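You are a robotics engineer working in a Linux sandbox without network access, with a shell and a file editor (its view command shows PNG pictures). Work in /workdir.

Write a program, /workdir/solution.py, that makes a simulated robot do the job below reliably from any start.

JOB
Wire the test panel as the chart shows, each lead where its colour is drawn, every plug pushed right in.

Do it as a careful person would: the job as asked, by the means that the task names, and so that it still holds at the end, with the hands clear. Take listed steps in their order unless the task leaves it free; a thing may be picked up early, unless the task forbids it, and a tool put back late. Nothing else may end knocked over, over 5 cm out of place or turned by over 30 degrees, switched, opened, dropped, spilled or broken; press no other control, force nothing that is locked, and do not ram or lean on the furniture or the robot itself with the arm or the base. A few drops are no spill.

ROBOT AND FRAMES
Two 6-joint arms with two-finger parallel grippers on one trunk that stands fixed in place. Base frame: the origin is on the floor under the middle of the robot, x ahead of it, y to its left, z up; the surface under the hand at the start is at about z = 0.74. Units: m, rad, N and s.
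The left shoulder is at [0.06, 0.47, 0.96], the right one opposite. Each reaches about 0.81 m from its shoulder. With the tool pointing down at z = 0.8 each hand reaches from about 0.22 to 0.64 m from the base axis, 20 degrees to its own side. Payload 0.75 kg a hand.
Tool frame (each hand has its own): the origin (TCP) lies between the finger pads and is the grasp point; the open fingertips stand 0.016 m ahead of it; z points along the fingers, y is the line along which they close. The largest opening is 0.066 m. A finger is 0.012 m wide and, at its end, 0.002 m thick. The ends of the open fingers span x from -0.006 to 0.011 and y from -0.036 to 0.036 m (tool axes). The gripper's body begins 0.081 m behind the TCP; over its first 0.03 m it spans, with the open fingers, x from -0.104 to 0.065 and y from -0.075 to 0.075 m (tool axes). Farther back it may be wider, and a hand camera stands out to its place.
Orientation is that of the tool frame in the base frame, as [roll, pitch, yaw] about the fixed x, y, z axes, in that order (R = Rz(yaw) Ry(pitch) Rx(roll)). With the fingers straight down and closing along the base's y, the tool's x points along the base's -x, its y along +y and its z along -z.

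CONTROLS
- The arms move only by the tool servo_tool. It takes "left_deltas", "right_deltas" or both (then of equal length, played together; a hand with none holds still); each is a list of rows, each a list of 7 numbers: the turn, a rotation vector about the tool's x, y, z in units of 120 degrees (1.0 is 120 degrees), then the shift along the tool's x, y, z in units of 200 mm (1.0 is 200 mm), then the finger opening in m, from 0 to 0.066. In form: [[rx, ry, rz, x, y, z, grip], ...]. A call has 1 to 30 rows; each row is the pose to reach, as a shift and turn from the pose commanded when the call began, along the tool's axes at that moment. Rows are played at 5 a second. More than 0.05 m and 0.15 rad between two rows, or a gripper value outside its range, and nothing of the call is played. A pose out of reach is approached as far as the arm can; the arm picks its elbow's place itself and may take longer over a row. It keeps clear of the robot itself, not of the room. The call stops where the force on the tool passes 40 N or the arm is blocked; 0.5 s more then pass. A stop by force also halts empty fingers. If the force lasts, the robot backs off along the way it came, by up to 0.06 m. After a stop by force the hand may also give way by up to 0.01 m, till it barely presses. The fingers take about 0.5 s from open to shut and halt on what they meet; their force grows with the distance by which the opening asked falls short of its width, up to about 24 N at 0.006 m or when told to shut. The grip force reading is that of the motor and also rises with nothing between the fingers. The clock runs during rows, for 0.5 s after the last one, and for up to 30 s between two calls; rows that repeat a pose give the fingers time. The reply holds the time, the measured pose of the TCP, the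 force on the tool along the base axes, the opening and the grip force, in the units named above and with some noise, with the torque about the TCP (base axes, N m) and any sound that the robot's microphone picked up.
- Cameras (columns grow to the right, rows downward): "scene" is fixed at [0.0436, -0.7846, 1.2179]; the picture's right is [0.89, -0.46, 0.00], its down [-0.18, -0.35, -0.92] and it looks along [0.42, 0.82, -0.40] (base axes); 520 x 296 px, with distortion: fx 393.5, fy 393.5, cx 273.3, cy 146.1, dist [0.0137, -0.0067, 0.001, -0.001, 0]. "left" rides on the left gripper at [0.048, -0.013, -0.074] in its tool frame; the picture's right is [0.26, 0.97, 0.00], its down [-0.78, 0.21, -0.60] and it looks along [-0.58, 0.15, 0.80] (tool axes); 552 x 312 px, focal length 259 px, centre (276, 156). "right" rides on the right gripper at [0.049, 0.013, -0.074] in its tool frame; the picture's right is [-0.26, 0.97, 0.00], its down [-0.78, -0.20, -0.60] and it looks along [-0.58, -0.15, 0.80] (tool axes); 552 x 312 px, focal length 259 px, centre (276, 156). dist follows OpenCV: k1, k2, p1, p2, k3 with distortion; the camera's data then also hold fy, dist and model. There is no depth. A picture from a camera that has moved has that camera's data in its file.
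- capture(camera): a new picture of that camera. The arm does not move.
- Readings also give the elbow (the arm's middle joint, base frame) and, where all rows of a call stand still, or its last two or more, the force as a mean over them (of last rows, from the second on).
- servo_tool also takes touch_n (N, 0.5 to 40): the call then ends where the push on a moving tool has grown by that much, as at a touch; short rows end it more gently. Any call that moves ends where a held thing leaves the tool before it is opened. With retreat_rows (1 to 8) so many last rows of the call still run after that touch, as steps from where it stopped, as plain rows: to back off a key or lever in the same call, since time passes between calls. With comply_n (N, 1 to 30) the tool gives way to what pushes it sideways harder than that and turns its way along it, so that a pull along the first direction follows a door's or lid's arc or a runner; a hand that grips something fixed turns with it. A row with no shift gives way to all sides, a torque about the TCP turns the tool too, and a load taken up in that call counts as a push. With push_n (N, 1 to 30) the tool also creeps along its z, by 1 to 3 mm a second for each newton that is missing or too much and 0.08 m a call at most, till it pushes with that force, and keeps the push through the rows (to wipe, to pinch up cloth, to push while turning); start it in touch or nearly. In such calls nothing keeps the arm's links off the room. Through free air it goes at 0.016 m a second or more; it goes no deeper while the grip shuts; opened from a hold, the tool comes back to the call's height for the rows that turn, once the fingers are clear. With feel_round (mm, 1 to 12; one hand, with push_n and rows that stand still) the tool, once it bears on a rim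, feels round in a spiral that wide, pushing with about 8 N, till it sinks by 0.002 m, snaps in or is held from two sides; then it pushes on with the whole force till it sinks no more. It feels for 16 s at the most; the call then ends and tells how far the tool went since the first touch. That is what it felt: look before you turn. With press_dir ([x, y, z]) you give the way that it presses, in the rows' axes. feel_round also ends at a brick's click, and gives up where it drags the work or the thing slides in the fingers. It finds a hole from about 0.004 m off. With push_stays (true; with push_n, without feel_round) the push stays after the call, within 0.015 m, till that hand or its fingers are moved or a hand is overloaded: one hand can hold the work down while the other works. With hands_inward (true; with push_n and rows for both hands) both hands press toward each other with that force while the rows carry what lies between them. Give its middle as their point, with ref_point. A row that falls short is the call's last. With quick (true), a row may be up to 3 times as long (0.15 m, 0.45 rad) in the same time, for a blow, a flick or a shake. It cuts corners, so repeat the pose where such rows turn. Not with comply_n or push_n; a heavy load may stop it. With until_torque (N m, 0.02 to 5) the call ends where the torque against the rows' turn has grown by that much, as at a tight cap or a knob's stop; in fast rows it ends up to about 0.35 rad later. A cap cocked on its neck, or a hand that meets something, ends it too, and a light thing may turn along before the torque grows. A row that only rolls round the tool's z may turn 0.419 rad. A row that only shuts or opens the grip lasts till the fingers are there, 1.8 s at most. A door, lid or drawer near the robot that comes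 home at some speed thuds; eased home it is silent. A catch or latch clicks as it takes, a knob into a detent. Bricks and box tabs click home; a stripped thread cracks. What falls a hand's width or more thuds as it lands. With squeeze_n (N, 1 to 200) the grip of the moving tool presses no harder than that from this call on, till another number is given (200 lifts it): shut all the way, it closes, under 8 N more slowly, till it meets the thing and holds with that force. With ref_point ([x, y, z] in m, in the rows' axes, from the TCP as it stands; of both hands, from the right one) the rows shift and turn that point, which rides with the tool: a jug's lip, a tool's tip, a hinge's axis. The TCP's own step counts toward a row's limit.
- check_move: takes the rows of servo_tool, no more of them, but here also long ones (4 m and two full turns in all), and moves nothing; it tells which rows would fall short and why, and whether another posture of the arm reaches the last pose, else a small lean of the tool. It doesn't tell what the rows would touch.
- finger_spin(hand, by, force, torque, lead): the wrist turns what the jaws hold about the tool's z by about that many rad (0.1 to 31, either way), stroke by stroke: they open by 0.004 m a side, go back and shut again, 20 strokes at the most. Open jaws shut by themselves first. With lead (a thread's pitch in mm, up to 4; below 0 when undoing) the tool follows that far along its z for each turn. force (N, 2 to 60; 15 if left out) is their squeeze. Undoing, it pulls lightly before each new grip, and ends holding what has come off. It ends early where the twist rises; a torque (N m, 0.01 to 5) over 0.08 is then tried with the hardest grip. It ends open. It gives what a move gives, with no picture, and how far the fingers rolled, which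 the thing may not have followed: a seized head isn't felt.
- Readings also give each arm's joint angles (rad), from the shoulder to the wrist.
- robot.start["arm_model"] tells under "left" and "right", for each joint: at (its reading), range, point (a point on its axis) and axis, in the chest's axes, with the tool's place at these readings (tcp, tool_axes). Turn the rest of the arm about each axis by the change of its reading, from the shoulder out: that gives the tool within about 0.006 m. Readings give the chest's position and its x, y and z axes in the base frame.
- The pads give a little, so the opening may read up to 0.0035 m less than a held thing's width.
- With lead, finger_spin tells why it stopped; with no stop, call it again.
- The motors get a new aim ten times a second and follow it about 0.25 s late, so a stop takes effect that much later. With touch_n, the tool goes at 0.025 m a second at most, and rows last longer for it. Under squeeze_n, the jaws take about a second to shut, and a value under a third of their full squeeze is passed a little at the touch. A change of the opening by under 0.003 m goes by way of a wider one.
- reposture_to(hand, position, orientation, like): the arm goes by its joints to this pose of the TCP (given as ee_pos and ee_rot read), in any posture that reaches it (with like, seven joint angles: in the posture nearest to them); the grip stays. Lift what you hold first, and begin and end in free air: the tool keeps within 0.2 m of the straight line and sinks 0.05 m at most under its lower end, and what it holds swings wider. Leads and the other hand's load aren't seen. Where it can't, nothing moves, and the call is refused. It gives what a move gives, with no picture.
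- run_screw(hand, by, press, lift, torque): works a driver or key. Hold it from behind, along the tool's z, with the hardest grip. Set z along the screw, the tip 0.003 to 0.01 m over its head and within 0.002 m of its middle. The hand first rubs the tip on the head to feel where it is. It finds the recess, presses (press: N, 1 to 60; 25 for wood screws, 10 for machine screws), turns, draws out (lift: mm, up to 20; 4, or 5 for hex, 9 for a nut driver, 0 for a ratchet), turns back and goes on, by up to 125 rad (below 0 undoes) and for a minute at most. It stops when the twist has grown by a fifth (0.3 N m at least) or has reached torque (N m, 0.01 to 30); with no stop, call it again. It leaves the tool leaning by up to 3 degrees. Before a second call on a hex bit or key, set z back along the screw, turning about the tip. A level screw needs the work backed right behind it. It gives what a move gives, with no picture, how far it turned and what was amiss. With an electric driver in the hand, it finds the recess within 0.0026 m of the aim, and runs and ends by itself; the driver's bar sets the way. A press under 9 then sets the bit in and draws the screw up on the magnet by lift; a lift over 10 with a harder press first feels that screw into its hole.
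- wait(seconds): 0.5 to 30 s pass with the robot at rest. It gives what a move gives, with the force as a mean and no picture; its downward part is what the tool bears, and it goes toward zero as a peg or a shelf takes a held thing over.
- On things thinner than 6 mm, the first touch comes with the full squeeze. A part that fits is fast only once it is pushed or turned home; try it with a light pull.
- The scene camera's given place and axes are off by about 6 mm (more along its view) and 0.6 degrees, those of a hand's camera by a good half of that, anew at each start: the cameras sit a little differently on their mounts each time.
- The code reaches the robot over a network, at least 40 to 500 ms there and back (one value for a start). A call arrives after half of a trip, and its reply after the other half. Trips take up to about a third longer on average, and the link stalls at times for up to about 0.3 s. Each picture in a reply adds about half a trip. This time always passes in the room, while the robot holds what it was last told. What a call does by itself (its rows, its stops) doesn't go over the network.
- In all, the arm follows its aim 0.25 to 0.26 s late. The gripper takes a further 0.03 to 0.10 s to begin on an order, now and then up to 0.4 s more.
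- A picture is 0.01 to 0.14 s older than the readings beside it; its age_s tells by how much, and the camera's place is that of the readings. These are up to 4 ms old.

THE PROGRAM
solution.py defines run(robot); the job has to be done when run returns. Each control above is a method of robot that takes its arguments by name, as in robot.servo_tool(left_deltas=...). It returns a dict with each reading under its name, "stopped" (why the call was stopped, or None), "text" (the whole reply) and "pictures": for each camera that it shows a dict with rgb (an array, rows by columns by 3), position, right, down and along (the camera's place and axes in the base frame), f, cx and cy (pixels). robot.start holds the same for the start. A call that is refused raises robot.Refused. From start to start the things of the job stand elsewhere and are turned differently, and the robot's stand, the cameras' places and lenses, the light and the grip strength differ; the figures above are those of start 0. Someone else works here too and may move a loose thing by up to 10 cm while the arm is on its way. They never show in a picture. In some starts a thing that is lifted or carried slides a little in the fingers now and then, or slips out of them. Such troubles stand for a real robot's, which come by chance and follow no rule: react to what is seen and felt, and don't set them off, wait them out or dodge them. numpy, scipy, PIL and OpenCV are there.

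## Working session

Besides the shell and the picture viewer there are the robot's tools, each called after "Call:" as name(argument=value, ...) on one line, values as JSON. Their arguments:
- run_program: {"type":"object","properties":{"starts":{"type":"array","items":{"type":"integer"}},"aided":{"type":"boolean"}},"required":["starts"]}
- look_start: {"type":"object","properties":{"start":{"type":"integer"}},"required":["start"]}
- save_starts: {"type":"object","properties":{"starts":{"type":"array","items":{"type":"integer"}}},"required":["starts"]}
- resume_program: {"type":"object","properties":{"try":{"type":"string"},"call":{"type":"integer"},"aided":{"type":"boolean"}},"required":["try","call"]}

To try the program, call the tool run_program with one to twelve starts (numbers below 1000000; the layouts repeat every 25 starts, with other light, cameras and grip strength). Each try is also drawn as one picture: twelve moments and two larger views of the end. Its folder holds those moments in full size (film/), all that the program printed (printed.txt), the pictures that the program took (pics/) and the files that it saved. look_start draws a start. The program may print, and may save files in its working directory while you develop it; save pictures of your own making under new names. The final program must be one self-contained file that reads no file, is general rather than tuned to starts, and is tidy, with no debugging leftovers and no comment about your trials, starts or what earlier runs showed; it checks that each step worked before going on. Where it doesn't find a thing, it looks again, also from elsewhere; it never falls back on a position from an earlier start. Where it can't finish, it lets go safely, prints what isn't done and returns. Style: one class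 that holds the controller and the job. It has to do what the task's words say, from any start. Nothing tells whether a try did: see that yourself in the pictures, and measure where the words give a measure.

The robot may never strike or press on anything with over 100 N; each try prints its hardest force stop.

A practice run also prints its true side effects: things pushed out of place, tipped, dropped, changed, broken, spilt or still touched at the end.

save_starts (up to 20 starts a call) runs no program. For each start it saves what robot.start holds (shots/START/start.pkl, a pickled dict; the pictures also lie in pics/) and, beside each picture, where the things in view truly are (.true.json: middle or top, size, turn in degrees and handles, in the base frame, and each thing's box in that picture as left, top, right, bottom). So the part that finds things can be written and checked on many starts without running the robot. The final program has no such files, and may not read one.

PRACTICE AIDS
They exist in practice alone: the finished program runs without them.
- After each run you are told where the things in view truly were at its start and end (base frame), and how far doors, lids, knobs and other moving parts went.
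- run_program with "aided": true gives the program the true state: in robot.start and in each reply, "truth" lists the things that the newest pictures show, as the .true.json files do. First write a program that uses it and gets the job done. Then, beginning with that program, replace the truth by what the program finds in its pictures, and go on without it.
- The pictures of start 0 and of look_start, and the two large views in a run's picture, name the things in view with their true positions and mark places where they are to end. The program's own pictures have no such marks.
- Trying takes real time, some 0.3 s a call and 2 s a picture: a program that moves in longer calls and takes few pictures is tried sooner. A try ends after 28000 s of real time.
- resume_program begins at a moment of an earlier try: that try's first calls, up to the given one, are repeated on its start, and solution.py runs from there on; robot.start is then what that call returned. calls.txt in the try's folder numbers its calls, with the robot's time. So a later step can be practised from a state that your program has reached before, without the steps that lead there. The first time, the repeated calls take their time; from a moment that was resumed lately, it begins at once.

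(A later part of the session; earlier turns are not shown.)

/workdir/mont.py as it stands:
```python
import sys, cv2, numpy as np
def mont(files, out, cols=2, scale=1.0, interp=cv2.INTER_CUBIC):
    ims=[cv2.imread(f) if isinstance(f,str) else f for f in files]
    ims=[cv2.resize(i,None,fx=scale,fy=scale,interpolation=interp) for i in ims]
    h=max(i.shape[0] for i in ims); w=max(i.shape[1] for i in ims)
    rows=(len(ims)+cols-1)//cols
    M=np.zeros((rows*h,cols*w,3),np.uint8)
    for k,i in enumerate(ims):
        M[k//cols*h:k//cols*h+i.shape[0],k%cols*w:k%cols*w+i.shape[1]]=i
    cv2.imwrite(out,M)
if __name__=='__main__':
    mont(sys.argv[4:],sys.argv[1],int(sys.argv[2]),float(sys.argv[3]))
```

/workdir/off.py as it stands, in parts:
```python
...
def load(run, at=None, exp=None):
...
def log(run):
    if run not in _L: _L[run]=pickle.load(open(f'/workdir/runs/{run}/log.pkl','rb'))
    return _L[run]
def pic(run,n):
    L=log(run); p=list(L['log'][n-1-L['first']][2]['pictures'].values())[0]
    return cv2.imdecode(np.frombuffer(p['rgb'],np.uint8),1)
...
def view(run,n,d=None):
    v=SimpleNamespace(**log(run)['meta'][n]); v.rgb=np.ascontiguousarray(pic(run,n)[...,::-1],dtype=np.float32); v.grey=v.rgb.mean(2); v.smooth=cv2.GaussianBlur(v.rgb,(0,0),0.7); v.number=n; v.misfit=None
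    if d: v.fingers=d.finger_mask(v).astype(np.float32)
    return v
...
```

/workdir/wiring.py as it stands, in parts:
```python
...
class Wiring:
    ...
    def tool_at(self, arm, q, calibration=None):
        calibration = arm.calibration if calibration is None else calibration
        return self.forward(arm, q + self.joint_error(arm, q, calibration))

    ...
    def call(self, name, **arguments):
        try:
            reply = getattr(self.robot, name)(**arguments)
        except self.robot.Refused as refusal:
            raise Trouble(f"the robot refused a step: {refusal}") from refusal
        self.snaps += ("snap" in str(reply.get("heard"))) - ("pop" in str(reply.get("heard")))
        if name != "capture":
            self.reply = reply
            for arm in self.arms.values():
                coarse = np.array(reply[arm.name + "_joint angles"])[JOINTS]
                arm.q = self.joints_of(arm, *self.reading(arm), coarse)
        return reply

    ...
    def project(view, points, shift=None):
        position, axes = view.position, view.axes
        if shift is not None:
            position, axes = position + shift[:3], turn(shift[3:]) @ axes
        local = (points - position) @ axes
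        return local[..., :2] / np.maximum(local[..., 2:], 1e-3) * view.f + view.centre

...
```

View /workdir/v/a.png

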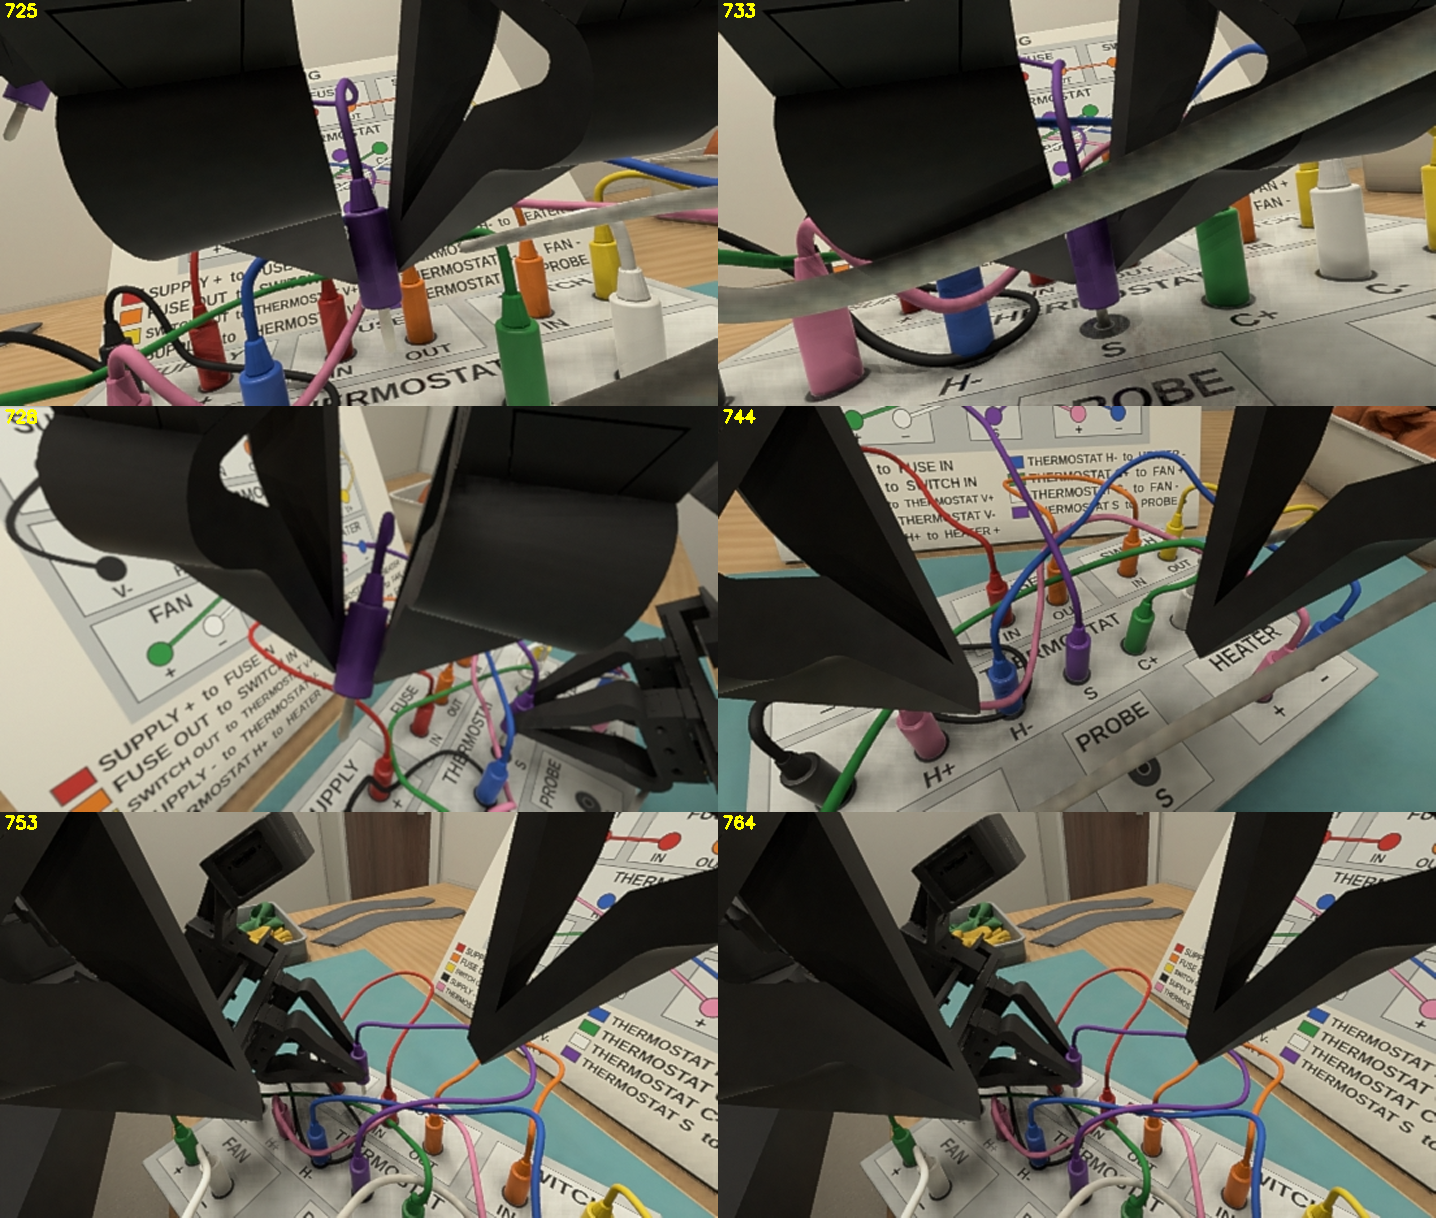

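```bash
cd /workdir; python - <<'E'
from off import *
run='042_start34'; L=log(run); d,G=load(run,740)
# pictures in which the other hand's body is in view
c=[]
for run in ('042_start34','042_start31'):
  L=log(run)
  for k in sorted(L['meta']):
    v=SimpleNamespace(**L['meta'][k]); j=k-1
    while L['log'][j-1][0]=='capture' or isinstance(L['log'][j-1][2],tuple): j-=1
    r=L['log'][j-1][2]; h='left' if v.arm.name=='right' else 'right'
    q=np.array(r[h+'_joint angles'])[G['JOINTS']]; p,R=d.tool_at(d.arms[h],q)
    pts=p+np.array([[0.056,0,-0.085],[0,0.06,-0.09],[0,-0.06,-0.09],[0.03,0,-0.13]])@R.T
    uv=d.project(v,pts); dep=(pts-v.position)@v.axes[:,2]
    if (uv>10).all() and (uv[:,0]<540).all() and (uv[:,1]<200).all() and dep.min()>0.05:
        s=R.T@G['unit'](v.position-pts[0]); c.append((run,k,dep[0],s))
c=[x for x in c if x[3][0]>-0.5]; c.sort(key=lambda x:x[2])
print([(x[0][-2:],x[1],round(x[2],2),x[3].round(1).tolist()) for x in c[:14]])
ims=[]
for run,k,_,_ in c[:12:3]:
    im=(255*(pic(run,k)[::-1,::-1]/255)**0.5).astype(np.uint8); im=cv2.resize(im,None,fx=1.4,fy=1.4,interpolation=cv2.INTER_CUBIC); cv2.putText(im,str(k),(4,16),0,0.55,(0,255,255),2); ims.append(im)
if ims: mont(ims,'v/a.png',2,1.0)
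# where the panel was in picture 744
d,G=load('042_start34',740); v=view('042_start34',744,d) if 744 in log('042_start34')['meta'] else None
print(v is None)
E
ls runs/042_start34/film
```

```text
[]
True
00_0s.png
01_54s.png
02_200s.png
03_371s.png
04_618s.png
05_1176s.png
06_1452s.png
07_1842s.png
08_2077s.png
09_2186s.png
10_2435s.png
11_2477s.png
```

```bash
cd /workdir; ls; ls dev | head -80; wc -l dev/wiring.py wiring.py 2>/dev/null; ls runs | tail -20
```

```text
dev
dry.py
ed.py
hs.py
hw.py
ins.py
lg.py
mk.py
mont.py
off.py
pics
plot.py
runs
shots
sm.py
solution.py
st.py
start0
t.py
t2.py
tr.py
v
wiring.py
an_fing.py
an_fric.py
an_k.py
an_pose.py
an_pose2.py
base.py
e1.py
e10.py
e11.py
e12.py
e13.py
e14.py
e15.py
e16.py
e17.py
e18.py
e19.py
e2.py
e20.py
e21.py
e3.py
e37.py
e4.py
e5.py
e6.py
e7.py
e8.py
e9.py
harness.py
job.py
lib1.py
meas1.py
poses.pkl
rings.py
series.pkl
t1.py
t2.py
t3.py
t4.py
t5.py
t_ik.py
tail.py
wiring_024.py
wiring_033.py
wiring_036.py
wiring_037.py
wiring_039.py
wiring_040.py
wiring_041.py
wiring_042.py
  2202 wiring.py
  2202 total
041_start17
041_start19
041_start23
041_start3
041_start4
041_start5
041_start7
041_start9
042_start27
042_start28
042_start31
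042_start33
042_start34
042_start37
042_start39
042_start41
042_start43
042_start46
042_start47
042_start48
```

```bash
cd /workdir; sed -n 1,560p wiring.py
```

```text
"""Wires the test panel as its chart shows, using the two hand cameras."""
from contextlib import suppress
from itertools import islice, product
from types import SimpleNamespace

import cv2
import numpy as np
from scipy.linalg import block_diag
from scipy.optimize import least_squares
from scipy.spatial import cKDTree
from scipy.spatial.transform import Rotation

HANDS = ("left", "right")
UP = np.array([0.0, 0.0, 1.0])
JOINTS = [0, 1, 3, 4, 5, 6]
OPEN = 0.066
EASY = np.array([0, 0, 0, 0, 1, 0])
MARGINS = np.array([0.15, 0.1, 0.15, 0.15, 0.15, 0.15])

# The panel, in its own frame: x away from its front, y to the left, z = 0 on its face.
SOCKETS = np.array([[0.056 * row, 0.038 * k, 0.0]
                    for row, ks in ((1, (3, 2, 0.5, -0.5, -2, -3)),
                                    (0, (3, 2, 1, 0, -1, -2, -3)),
                                    (-1, (3, 2, 0, -2, -3))) for k in ks])
RING = 0.0075
FACE = np.array([0.088, 0.142])
PANEL_HEIGHT = 0.042
TEXEL = 0.0005
# The space kept free for the chart behind the panel: its front at the face's level, half width, top.
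CHART = (0.135, 0.19, 0.19)

# A plug, by the distance from the tip of its pin.
PIN, BARREL, PLUG = 0.0155, 0.042, 0.052
RADIUS = 0.0059
MIDDLE = (PIN + BARREL) / 2
# Points of its outline: distance from the tip, radius, angle round the axis, end (or 0), weight.
OUTLINE = np.array(
    [[s, r, side * np.pi / 2, 0, weight] for side in (-1, 1) for s, r, weight in
     [(s, RADIUS, 1.0) for s in np.linspace(PIN + 0.002, BARREL - 0.002, 8)]
     + [(s, 0.0018, 0.4) for s in (0.005, 0.009, 0.013)]
     + [(BARREL + 0.01 * s, 0.0039 - 0.0012 * s, 0.6) for s in (0.25, 0.55, 0.85)]]
    + [[s, RADIUS - 0.0002, angle, end, 1.0] for s, end in ((PIN, -1), (BARREL, 1))
       for angle in (-1.05, -0.85, -0.65, 0.65, 0.85, 1.05)]
    + [[PIN, RADIUS - 0.0002, angle, -1, 0.7] for angle in (-0.45, 0.45)]
    + [[0.0, 0.0004, angle, -1, 1.0] for angle in (-0.3, 0.3)])

# The outline of an open finger's end in the tool frame.
FINGER = np.array([[0.016, 0.0504, -0.02], [0.0091, 0.0332, 0.016],
                   [-0.0008, 0.0329, 0.0155], [-0.0133, 0.0362, -0.02]])

# The hand's parts, each from one cross-section to another: x from, x to, y from, y to, z.
FINGER_PARTS = [((-0.001, 0.009, 0, 0.002, 0.016), (-0.025, 0.027, 0.003, 0.021, -0.045)),
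                ((-0.025, 0.025, 0.004, 0.022, -0.056), (-0.02, 0.02, 0.006, 0.026, -0.08))]
BODY_PARTS = [((-0.023, 0.023, -0.075, 0.075, -0.081), (-0.023, 0.023, -0.075, 0.075, -0.103)),
              ((-0.03, 0.03, -0.025, 0.025, -0.12), (-0.03, 0.03, -0.03, 0.03, -0.22)),
              ((-0.098, -0.055, -0.026, 0.026, -0.095), (-0.105, -0.06, -0.026, 0.026, -0.125)),
              ((0.047, 0.062, -0.022, 0.022, -0.073), (0.05, 0.065, -0.022, 0.022, -0.092))]
# The place between the pads where a barrel is held, and the openings used round a plug.
PINCH = np.array([0.004, 0.0, 0.0098])
AROUND, CLEAR = 0.03, 0.022
# How far from a plug the hand first stops to look at it.
APPROACH = 0.045
# The angle in degrees between plug and fingers at which a straight cable grazes the gripper's motor.
GRAZING = 44
# The range of that angle in which a plug can be put into a socket.
USABLE = (20, 63)
# The height over the panel's face at which the hands clear the cables.
ABOVE = 0.15
# The cost of a way that is barred.
BARRED = 20
# How far apart the rear ends of a lead's plugs may be held.
SPAN = 0.22

# How far each joint's command leads its reading: at rest, and more or less while it turns.
LEAD = np.array([0.0, -0.006, 0.0, -0.002, -0.002, 0.0, 0.002, 0.0125, 0.007, 0.004, 0.004, 0.002])
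LEAD_SPREAD = np.array([0.001, 0.004, 0.003, 0.006, 0.004, 0.006, 0.001, 0.003, 0.002, 0.002, 0.002, 0.001])
# How far each joint gives way under a torque, in rad per N m.
SOFTNESS = np.array([0.006, 0.0065, 0.004, 0.008, 0.008, 0.008])
# Spread of the joint offsets, the wrist's flex and the camera's mount.
CALIBRATION = np.array([0.025, 0.008, 0.008, 0.06, 0.05, 0.05, 0.012, 0.015, 0.003]
                       + [0.004] * 3 + [0.005] * 3)


def unit(v):
    return v / np.linalg.norm(v, axis=-1, keepdims=True)


def turn(vector):
    return cv2.Rodrigues(np.asarray(vector, float))[0]


def turn_of(matrix):
    return Rotation.from_matrix(matrix).as_rotvec()


def about_z(a):
    c, s = np.cos(a), np.sin(a)
    return np.array([[c, -s, 0], [s, c, 0], [0, 0, 1]])


def about_y(a):
    c, s = np.cos(a), np.sin(a)
    return np.array([[c, 0, s], [0, 1, 0], [-s, 0, c]])


def leaning(azimuth, tilt, camera_up=False):
    """Tool axes with the fingers tilted from straight down toward an azimuth (degrees)."""
    axes = about_z(np.radians(azimuth)) @ about_y(np.pi - np.radians(tilt))
    return axes @ about_z(np.pi) if camera_up else axes


def sample(image, uv):
    """Bilinear samples of an image at an array of pixel places."""
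    flat = np.asarray(uv, np.float32).reshape(-1, 2)
    count = len(flat)
    flat = np.pad(flat, ((0, -count % 256), (0, 0))).reshape(-1, 256, 2)
    out = cv2.remap(image, flat, None, cv2.INTER_LINEAR, borderMode=cv2.BORDER_REPLICATE)
    return out.reshape((-1,) + image.shape[2:])[:count].reshape(uv.shape[:-1] + image.shape[2:])


def skin(parts):
    """Points about a centimetre apart on the surface of parts of the hand."""
    points = []
    for first, last in np.array(parts):
        levels = int(abs(last[4] - first[4]) / 0.011) + 2
        for level, (x0, x1, y0, y1, z) in enumerate(np.linspace(first, last, levels)):
            xs, ys = (np.linspace(a, b, int((b - a) / 0.012) + 2) for a, b in ((x0, x1), (y0, y1)))
            points += [(x, y, z) for x in xs for y in ys
                       if level == 0 or x in (xs[0], xs[-1]) or y in (ys[0], ys[-1])]
    return np.array(points)


class Trouble(Exception):
    """A step did not work out."""


class Wiring:
    def __init__(self, robot):
        self.robot = robot
        self.reply = robot.start
        self.arms = {hand: self.describe_arm(hand) for hand in HANDS}
        self.panel = None
        self.chart = None
        self.texture = None
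        self.marks = None
        self.leads = []
        self.seated = {}
        self.snaps = 0
        self.random = np.random.default_rng(0)
        self.skins = skin(FINGER_PARTS), skin(BODY_PARTS)

    def mark(self, name):
        """Hook for development."""

    def note(self, *words, **things):
        """Hook for development."""

    # ------------------------------------------------------------------ arm model

    def describe_arm(self, hand):
        start = self.robot.start
        model = start["arm_model"][hand]
        points = np.array(model["point"])
        upper = points[3] - points[1]
        arm = SimpleNamespace(
            name=hand, side=-model["axis"][0][2], limits=np.array(model["range"])[JOINTS].T,
            shoulder=points[1] + np.round(start["chest position"], 3),
            upper=np.linalg.norm(upper), fore=np.linalg.norm(points[5] - points[3]),
            hand=np.linalg.norm(model["tcp"] - points[5]),
            bend=np.arctan2(np.cross(UP, upper) @ model["axis"][1], upper[2]) - model["at"][1],
            calibration=np.zeros(len(CALIBRATION)), spread=np.diag(CALIBRATION ** 2),
            lead=LEAD.copy(), lead_spread=np.diag(LEAD_SPREAD ** 2), drift=np.zeros(6), grip=OPEN,
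            white=np.ones(3, np.float32), held=None, colour=None, stops=0)
        position, axes = self.reading(arm)
        picture = start["pictures"][hand]
        arm.mount = (axes.T @ (picture["position"] - position), axes.T @ self.camera_axes(picture))
        arm.q = np.array(model["at"])[JOINTS]
        arm.command = (position, axes)
        return arm

    def reading(self, arm):
        return (np.array(self.reply[arm.name + "_ee_pos"]),
                Rotation.from_euler("xyz", self.reply[arm.name + "_ee_rot"]).as_matrix())

    @staticmethod
    def camera_axes(picture):
        u, _, v = np.linalg.svd(np.array([picture[k] for k in ("right", "down", "along")]).T)
        return u @ v

    @staticmethod
    def links(arm, q):
        """Elbow, wrist and TCP, and the axes of the forearm, the wrist and the tool."""
        waist = about_z(-arm.side * q[0])
        fore = waist @ about_y(q[1] + q[2])
        wrist = fore @ about_z(-arm.side * q[3])
        tool = wrist @ about_y(q[4]) @ about_z(-arm.side * q[5])
        elbow = arm.shoulder + arm.upper * (waist @ about_y(q[1] + arm.bend))[:, 2]
        centre = elbow + arm.fore * fore[:, 2]
        return elbow, centre, centre + arm.hand * tool[:, 2], fore, wrist, tool

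    def forward(self, arm, q):
        links = self.links(arm, q)
        return links[2], links[5]

    @staticmethod
    def inverse(arm, position, axes):
        """The joint angles of both wrist postures for a pose; none if it is too far."""
        reach = position - arm.hand * axes[:, 2] - arm.shoulder
        cosine = (reach @ reach - arm.upper ** 2 - arm.fore ** 2) / (2 * arm.upper * arm.fore)
        if abs(cosine) > 1:
            return []
        fold = np.arccos(cosine)
        waist = np.arctan2(reach[1], reach[0])
        lift = (np.arctan2(np.hypot(reach[0], reach[1]), reach[2])
                - np.arctan2(arm.fore * np.sin(fold), arm.upper + arm.fore * cosine))
        w = (about_z(waist) @ about_y(lift + fold)).T @ axes
        return [np.array([-arm.side * waist, lift - arm.bend, fold + arm.bend,
                          -arm.side * np.arctan2(f * w[1, 2], f * w[0, 2]),
                          f * np.arccos(np.clip(w[2, 2], -1, 1)),
                          -arm.side * np.arctan2(f * w[2, 1], -f * w[2, 0])]) for f in (1, -1)]

    def joint_error(self, arm, q, calibration):
        """True minus read joint angles: offsets, and the wrist's flex under the hand's weight."""
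        _, _, _, fore, wrist, tool = self.links(arm, q)
        torque = np.cross(0.08 * tool[:, 2] - 0.01 * tool[:, 0], -8.3 * UP)
        load = np.array([-arm.side * fore[:, 2], wrist[:, 1], -arm.side * tool[:, 2]]) @ torque
        return calibration[:6] + np.r_[0, 0, 0, calibration[6:9] * load]

    def tool_at(self, arm, q, calibration=None):
        calibration = arm.calibration if calibration is None else calibration
        return self.forward(arm, q + self.joint_error(arm, q, calibration))

    @staticmethod
    def camera_mount(arm, calibration=None):
        calibration = arm.calibration if calibration is None else calibration
        return arm.mount[0] + calibration[9:12], turn(calibration[12:]) @ arm.mount[1]

    def camera_at(self, arm, q, calibration=None):
        position, axes = self.tool_at(arm, q, calibration)
        offset, mounting = self.camera_mount(arm, calibration)
        return position + axes @ offset, axes @ mounting

    def tool(self, arm):
        """Where the tool truly is, as far as the model and the last picture tell."""
        position, axes = self.tool_at(arm, arm.q)
        return position + arm.drift[:3], turn(arm.drift[3:]) @ axes

    def postures(self, arm, position, axes, margin=0.1):
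        """Joint readings at which the tool truly has this pose."""
        found = []
        for true in self.inverse(arm, position - arm.drift[:3], turn(-arm.drift[3:]) @ axes):
            q = true - self.joint_error(arm, true, arm.calibration)
            q = true - self.joint_error(arm, q, arm.calibration)
            if (q > arm.limits[0] + margin).all() and (q < arm.limits[1] - margin).all() \
                    and q[2] > 0.45:
                found.append(q)
        return found

    def posture(self, arm, position, axes, near=None, margin=0.03):
        near = arm.q if near is None else near
        found = self.postures(arm, position, axes, margin)
        if not found:
            raise Trouble(f"the {arm.name} arm cannot reach {np.round(position, 3)}")
        return min(found, key=lambda q: np.abs(q - near).sum())

    # --------------------------------------------------------------------- motion

    def call(self, name, **arguments):
        try:
            reply = getattr(self.robot, name)(**arguments)
        except self.robot.Refused as refusal:
            raise Trouble(f"the robot refused a step: {refusal}") from refusal
        self.snaps += ("snap" in str(reply.get("heard"))) - ("pop" in str(reply.get("heard")))
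        if name != "capture":
            self.reply = reply
            for arm in self.arms.values():
                coarse = np.array(reply[arm.name + "_joint angles"])[JOINTS]
                arm.q = self.joints_of(arm, *self.reading(arm), coarse)
        return reply

    def joints_of(self, arm, position, axes, near, within=0.1):
        found = [q for q in self.inverse(arm, position, axes) if np.abs(q - near).max() < within]
        return found[0] if found else near

    def other(self, arm):
        return next(other for other in self.arms.values() if other is not arm)

    def play(self, poses, **options):
        """Commands lists of poses, given by hand, in one call."""
        arms = [self.arms[hand] for hand in poses]
        for arm in arms:
            position, axes = arm.command
            options[arm.name + "_deltas"] = [
                [float(v) for v in np.r_[turn_of(axes.T @ r) / np.radians(120),
                                         axes.T @ (p - position) / 0.2, arm.grip]]
                for p, r in poses[arm.name]]
        reply = self.call("servo_tool", **options)
        for arm in arms:
            arm.command = poses[arm.name][-1]
        if reply["stopped"]:
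            for arm in self.arms.values():
                arm.command = self.reading(arm)
                arm.stops += self.other(arm).name not in reply["stopped"]
            raise Trouble("an arm was stopped")
        if any("out of reach" in key for key in reply):
            for arm in arms:
                self.settle(arm)
            raise Trouble("an arm did not get to its goal")

    def settle(self, arm):
        """Commands an arm afresh to where it is, or a little away from the trunk, after a call that fell short."""
        here, axes = arm.command = self.forward(arm, arm.q + arm.lead[:6])
        for away in (0, 0.015, 0.03):
            position = here + [away, 0, away]
            with suppress(Trouble):
                self.call("reposture_to", hand=arm.name, position=position.tolist(),
                          orientation=Rotation.from_matrix(axes).as_euler("xyz").tolist(),
                          like=self.reply[arm.name + "_joint angles"])
                arm.command = (position, axes)
                return

    def aims(self, arm, path, push):
        """Joint commands that lead a path by the friction and by a push downward, and the last senses."""
        sense, moved_to, aims = np.zeros(6), arm.q, [self.joints_of(arm, *arm.command, arm.q, 1.0)]
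        for q in path:
            moving = np.abs(q - moved_to) > 8e-4
            sense, moved_to = np.where(moving, np.sign(q - moved_to), sense), np.where(moving, q, moved_to)
            aims.append(q + arm.lead[:6] + sense * arm.lead[6:])
            if push:
                aims[-1] -= push * SOFTNESS * self.jacobian(arm, q, PINCH)[2]
        return np.array(aims), sense

    def rows_needed(self, arm, first, last, speed):
        for count in range(1, 200):
            part = [self.forward(arm, q) for q in np.linspace(first, last, count + 1)]
            if all(np.linalg.norm(a[0] - b[0]) < min(0.045, speed / 5 + 0.012)
                   and np.trace(a[1].T @ b[1]) > 1 + 2 * np.cos(0.14) for a, b in zip(part, part[1:])):
                break
        return count

    def follow(self, paths, speed=0.2, hold=0, push=None):
        """Moves through equally many joint readings for each hand given, and learns from free moves."""
        arms = [self.arms[hand] for hand in paths]
        starts = [arm.q for arm in arms]
        aims, senses = zip(*(self.aims(arm, paths[arm.name], push) for arm in arms))
        rows = []
        for first, last in zip(np.stack(aims, axis=1), np.stack(aims, axis=1)[1:]):
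            count = max(self.rows_needed(arm, a, b, speed) for arm, a, b in zip(arms, first, last))
            rows += list(np.linspace(first, last, count + 1)[1:])
        rows += [rows[-1]] * hold
        for part in np.array_split(rows, (len(rows) + 27) // 28):
            self.play({arm.name: [self.forward(arm, q) for q in part[:, k]] for k, arm in enumerate(arms)})
        if push is None:
            for arm, aim, sense, start in zip(arms, aims, senses, starts):
                self.learn_lead(arm, aim[-1] - arm.q, sense, np.abs(arm.q - start))

    def jacobian(self, arm, q, point=np.zeros(3)):
        """How a point of the tool shifts and the tool turns with each joint."""
        position, axes = self.forward(arm, q)
        poses = [self.forward(arm, q + change) for change in 1e-5 * np.eye(6)]
        return np.array([np.r_[p - position + (r - axes) @ point, turn_of(r @ axes.T)] for p, r in poses]).T / 1e-5

    def learn_lead(self, arm, lead, sense, way):
        """Updates how far the commands must lead the joints from where a free move ended."""
        arm.lead_spread[:6, :6] += np.diag(LEAD_SPREAD[:6] ** 2) * min(0.01 + way.max(), 0.5)
        inverse = np.linalg.pinv(self.jacobian(arm, arm.q), 0.01)
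        noise = inverse @ np.diag([0.0003] * 3 + [0.004] * 3) ** 2 @ inverse.T
        noise += np.diag(np.where((sense != 0) & (way > 0.0015), 0.001 + min(0.02 * way.max(), 0.004), 0.02) ** 2)
        model = np.c_[np.eye(6), np.diag(sense)]
        gain = arm.lead_spread @ model.T @ np.linalg.inv(model @ arm.lead_spread @ model.T + noise)
        arm.lead = arm.lead + gain @ np.clip(lead - model @ arm.lead, -0.02, 0.02)
        arm.lead_spread = arm.lead_spread - gain @ model @ arm.lead_spread

    def line(self, arm, position, axes=None, speed=0.12, **options):
        """Moves the tool along a straight line."""
        here, now = self.tool(arm)
        twist = turn_of(now.T @ (now if axes is None else axes))
        count = int(max(np.linalg.norm(position - here) * 5 / speed,
                        np.linalg.norm(twist) / 0.1)) + 1
        path = [arm.q]
        for share in np.arange(1, count + 1) / count:
            path.append(self.posture(arm, here + share * (position - here),
                                     now @ turn(share * twist), path[-1]))
        self.follow({arm.name: path[1:]}, speed, **options)

    def swing(self, arm, q):
        """Moves by the joints, easing out at the end."""
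        arm.drift = np.zeros(6)
        ease = min(0.5, 0.04 / max(np.abs(q - arm.q).max(), 1e-6))
        self.follow({arm.name: [q + (arm.q - q) * ease, q]})

    def set_grip(self, arm, opening, **options):
        arm.grip = opening
        self.play({arm.name: [arm.command]}, **options)
        return self.reply[arm.name + "_width"]

    # -------------------------------------------------------------------- cameras

    def look(self, arm):
        """Takes a picture, placed as well as the arm's model and the panel in it allow."""
        picture = self.call("capture", camera=arm.name)["pictures"][arm.name]
        axes = self.camera_axes(picture) @ arm.mount[1].T
        arm.q = self.joints_of(arm, picture["position"] - axes @ arm.mount[0], axes, arm.q)
        rgb = np.ascontiguousarray(picture["rgb"], dtype=np.float32)
        view = SimpleNamespace(arm=arm, q=arm.q, rgb=rgb, grey=rgb.mean(axis=2), f=picture["f"],
                               centre=np.array([picture["cx"], picture["cy"]]) - 0.5, fixed=False,
                               opening=self.reply[arm.name + "_width"], misfit=None)
        view.smooth = cv2.GaussianBlur(rgb, (0, 0), 0.7)
        view.fingers = self.finger_mask(view).astype(np.float32)
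        view.position, view.axes = self.camera_at(arm, arm.q)
        if self.texture is not None and (self.fix_on_panel(view) or self.follow_panel(view)
                                         or self.fix_by_few(view)):
            offset, mounting = self.camera_mount(arm)
            axes, model = view.axes @ mounting.T, self.tool_at(arm, arm.q)
            arm.drift = np.r_[view.position - axes @ offset - model[0], turn_of(axes @ model[1].T)]
            view.fixed = True
        return view

    @staticmethod
    def project(view, points, shift=None):
        position, axes = view.position, view.axes
        if shift is not None:
            position, axes = position + shift[:3], turn(shift[3:]) @ axes
        local = (points - position) @ axes
        return local[..., :2] / np.maximum(local[..., 2:], 1e-3) * view.f + view.centre

    @staticmethod
    def rays(view, uv):
        flat = (np.asarray(uv, float) - view.centre) / view.f
        return np.concatenate([flat, np.ones_like(flat[..., :1])], axis=-1) @ view.axes.T

    def on_level(self, view, uv, height):
        """Where the rays of pixels meet a level plane, and their depths there."""
        rays = self.rays(view, uv)
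        depth = (height - view.position[2]) / np.minimum(rays[..., 2], -1e-3)
        return view.position + rays * depth[..., None], depth

    @staticmethod
    def inside(view, uv, margin=0):
        return ((uv >= margin) & (uv <= np.array(view.grey.shape[::-1]) - 1 - margin)).all(axis=-1)

    def hand_view(self, view):
        """The same picture with its camera placed in the tool frame."""
        local = SimpleNamespace(**vars(view))
        local.position, local.axes = self.camera_mount(view.arm)
        return local

    def finger_mask(self, view):
        """The pixels that the fingers may cover."""
        mask = np.zeros(view.grey.shape, np.uint8)
        local = self.hand_view(view)
        body = np.array([[0.011, 0.0, 0.018], [-0.003, 0.0, 0.018], [0.018, 0.019, -0.02],
                         [-0.016, 0.0, -0.02], [0.018, 0.0, -0.02], [-0.022, 0.0, -0.05]])
        base = np.array([[x, y, z] for x in (-0.02, 0.021) for y, z in
                         ((0.0, -0.03), (0.024, -0.028), (0.04, -0.04), (0.04, -0.06), (0.0, -0.06))])
        for side in (-1, 1):
            for part in (body, base):
                uv = self.project(local, (part + [0, view.opening / 2, 0]) * [1, side, 1])
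                cv2.fillConvexPoly(mask, cv2.convexHull(np.round(uv).astype(np.int32)), 1)
        return mask > 0

    # ---------------------------------------------------------------------- panel

    def on_panel(self, points, panel=None):
        panel = self.panel if panel is None else panel
        return points @ about_z(panel[3]).T + panel[:3]

    def floor(self, point):
        """The height of the panel's face or of the mat under a point."""
        local = (point - self.panel[:3]) @ about_z(self.panel[3])
        return self.panel[2] - (0 if (np.abs(local[:2]) < FACE).all() else PANEL_HEIGHT)

    def find_rings(self, view):
        """Centres and long diameters of dark ellipses on a light ground."""
        grey = cv2.resize(view.grey, None, fx=2, fy=2, interpolation=cv2.INTER_CUBIC)
        shade = grey / (cv2.morphologyEx(grey, cv2.MORPH_CLOSE, np.ones((75, 75), np.uint8)) + 5)
        rings = []
        for level in (0.6, 0.45, 0.75):
            outlines, tree = cv2.findContours((shade < level).astype(np.uint8),
                                              cv2.RETR_CCOMP, cv2.CHAIN_APPROX_NONE)
            for outline, links in zip(outlines, tree[0] if outlines else []):
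                if links[3] >= 0 or len(outline) < 24:
                    continue
                (u, v), (short, long), _ = cv2.fitEllipse(outline)
                ring = np.array([u / 2 - 0.25, v / 2 - 0.25, long / 2])
                if 6 < short and long < min(100, 3.5 * short) \
                        and abs(cv2.contourArea(outline) / (np.pi * short * long / 4) - 1) < 0.035 \
                        and all(np.linalg.norm(ring[:2] - other[:2]) > 3 for other in rings):
                    rings.append(ring)
        return np.array(rings).reshape(-1, 3)

    @staticmethod
    def match_layout(flat, pixels, slack, tolerance):
        """Matches spots to the sockets: their numbers, their pixels and the mapping, or None.

        flat holds the spots as complex numbers, roughly to the panel's scale and turn.
        """
        layout = SOCKETS @ [1, 1j, 0]
        pairs = np.array([(a, b) for a in range(len(layout)) for b in range(len(layout))
                          if 0 < abs(layout[a] - layout[b]) < 0.08])
        guesses = {}
        for i, j in zip(*np.triu_indices(len(flat), 1)):
            factor = (flat[j] - flat[i]) / (layout[pairs[:, 1]] - layout[pairs[:, 0]])
            likely = (np.abs(np.log(np.abs(factor))) < slack) & (np.abs(np.angle(factor)) < 0.9)
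            for k, a in zip(factor[likely], pairs[likely, 0]):
                gaps = np.abs((flat[i] + k * (layout - layout[a]))[:, None] - flat)
                hits = np.where(gaps.min(axis=1) < 0.011 * abs(k))[0]
                if len(hits) >= 6:
                    guesses[tuple(hits), tuple(gaps.argmin(axis=1)[hits])] = len(hits)
        fits = []
        for numbers, which in sorted(guesses, key=guesses.get)[-40:]:
            mapping = cv2.findHomography(SOCKETS[list(numbers), :2], pixels[list(which)])[0]
            if mapping is not None:
                uv = cv2.perspectiveTransform(SOCKETS[None, :, :2], mapping)[0]
                gaps = np.linalg.norm(uv[:, None] - pixels, axis=2)
                hits = np.where(gaps.min(axis=1) < tolerance)[0]
                if len(set(gaps.argmin(axis=1)[hits])) == len(hits):
                    fits.append((hits, pixels[gaps.argmin(axis=1)[hits]], uv))
        fits.sort(key=lambda fit: -len(fit[0]))
        if not fits or len(fits[0][0]) < 7:
            return None
        numbers, places, uv = fits[0]
        if any(len(other[0]) == len(numbers) and np.abs(other[2] - uv)[numbers].max() > 10
               for other in fits[1:]):
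            return None
        return fits[0]

    def match_rings(self, view):
        """Tells which sockets a picture shows: their numbers and their pixels."""
        rings = self.find_rings(view)
        rays = self.rays(view, rings[:, :2])
        level = view.position[2] + rays[:, 2] * 2 * RING * view.f / rings[:, 2]
        pixels = rings[(rays[:, 2] < -0.2) & (np.abs(level - 0.8) < 0.09), :2]
        match = self.match_layout(self.on_level(view, pixels, 0.8)[0] @ [1, 1j, 0], pixels, 0.3, 1.5)
        return match and match[:2]

    def finger_outline(self, views):
        """Pixels on the edges of the open fingers' ends, each with the edge that it lies on."""
        light = np.percentile([view.grey for view in views], 80, axis=0).astype(np.float32)
        light = cv2.GaussianBlur(np.minimum(light, 170), (0, 0), 0.7)
        local = self.hand_view(views[0])
        edges = [(FINGER[a] * [1, side, 1], FINGER[a + 1] * [1, side, 1], side)
                 for side in (-1, 1) for a in range(3)]
        shares = (np.linspace(0.45, 0.92, 8), np.linspace(0.25, 0.75, 5), np.linspace(0.08, 0.55, 8))
        points = np.array([a + s * (b - a) for k, (a, b, _) in enumerate(edges) for s in shares[k % 3]])
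        along = np.array([self.project(local, b) - self.project(local, a)
                          for k, (a, b, _) in enumerate(edges) for _ in shares[k % 3]])
        normals = unit(along[:, ::-1] * [1, -1]) * -np.sign(points[:, 1:2])
        grid = np.arange(-0.012, 0.0121, 0.001)
        shifts = np.array(np.meshgrid(grid, grid[6:-6], grid)).reshape(3, -1).T
        uv = self.project(local, points - shifts[:, None])
        contrast = (sample(light, uv + 2 * normals) - sample(light, uv - 2 * normals)).mean(axis=1)
        uv = uv[contrast.argmax()]
        steps = np.arange(-5, 5.01, 0.25)
        slope = np.gradient(sample(light, uv[:, None] + steps[:, None] * normals[:, None]), axis=1)
        weights = np.maximum(slope - 0.5 * slope.max(axis=1, keepdims=True), 0) + 1e-9
        places = uv + normals * (weights @ steps / weights.sum(axis=1))[:, None]
        return points, normals, places

    def calibrate(self, views):
```

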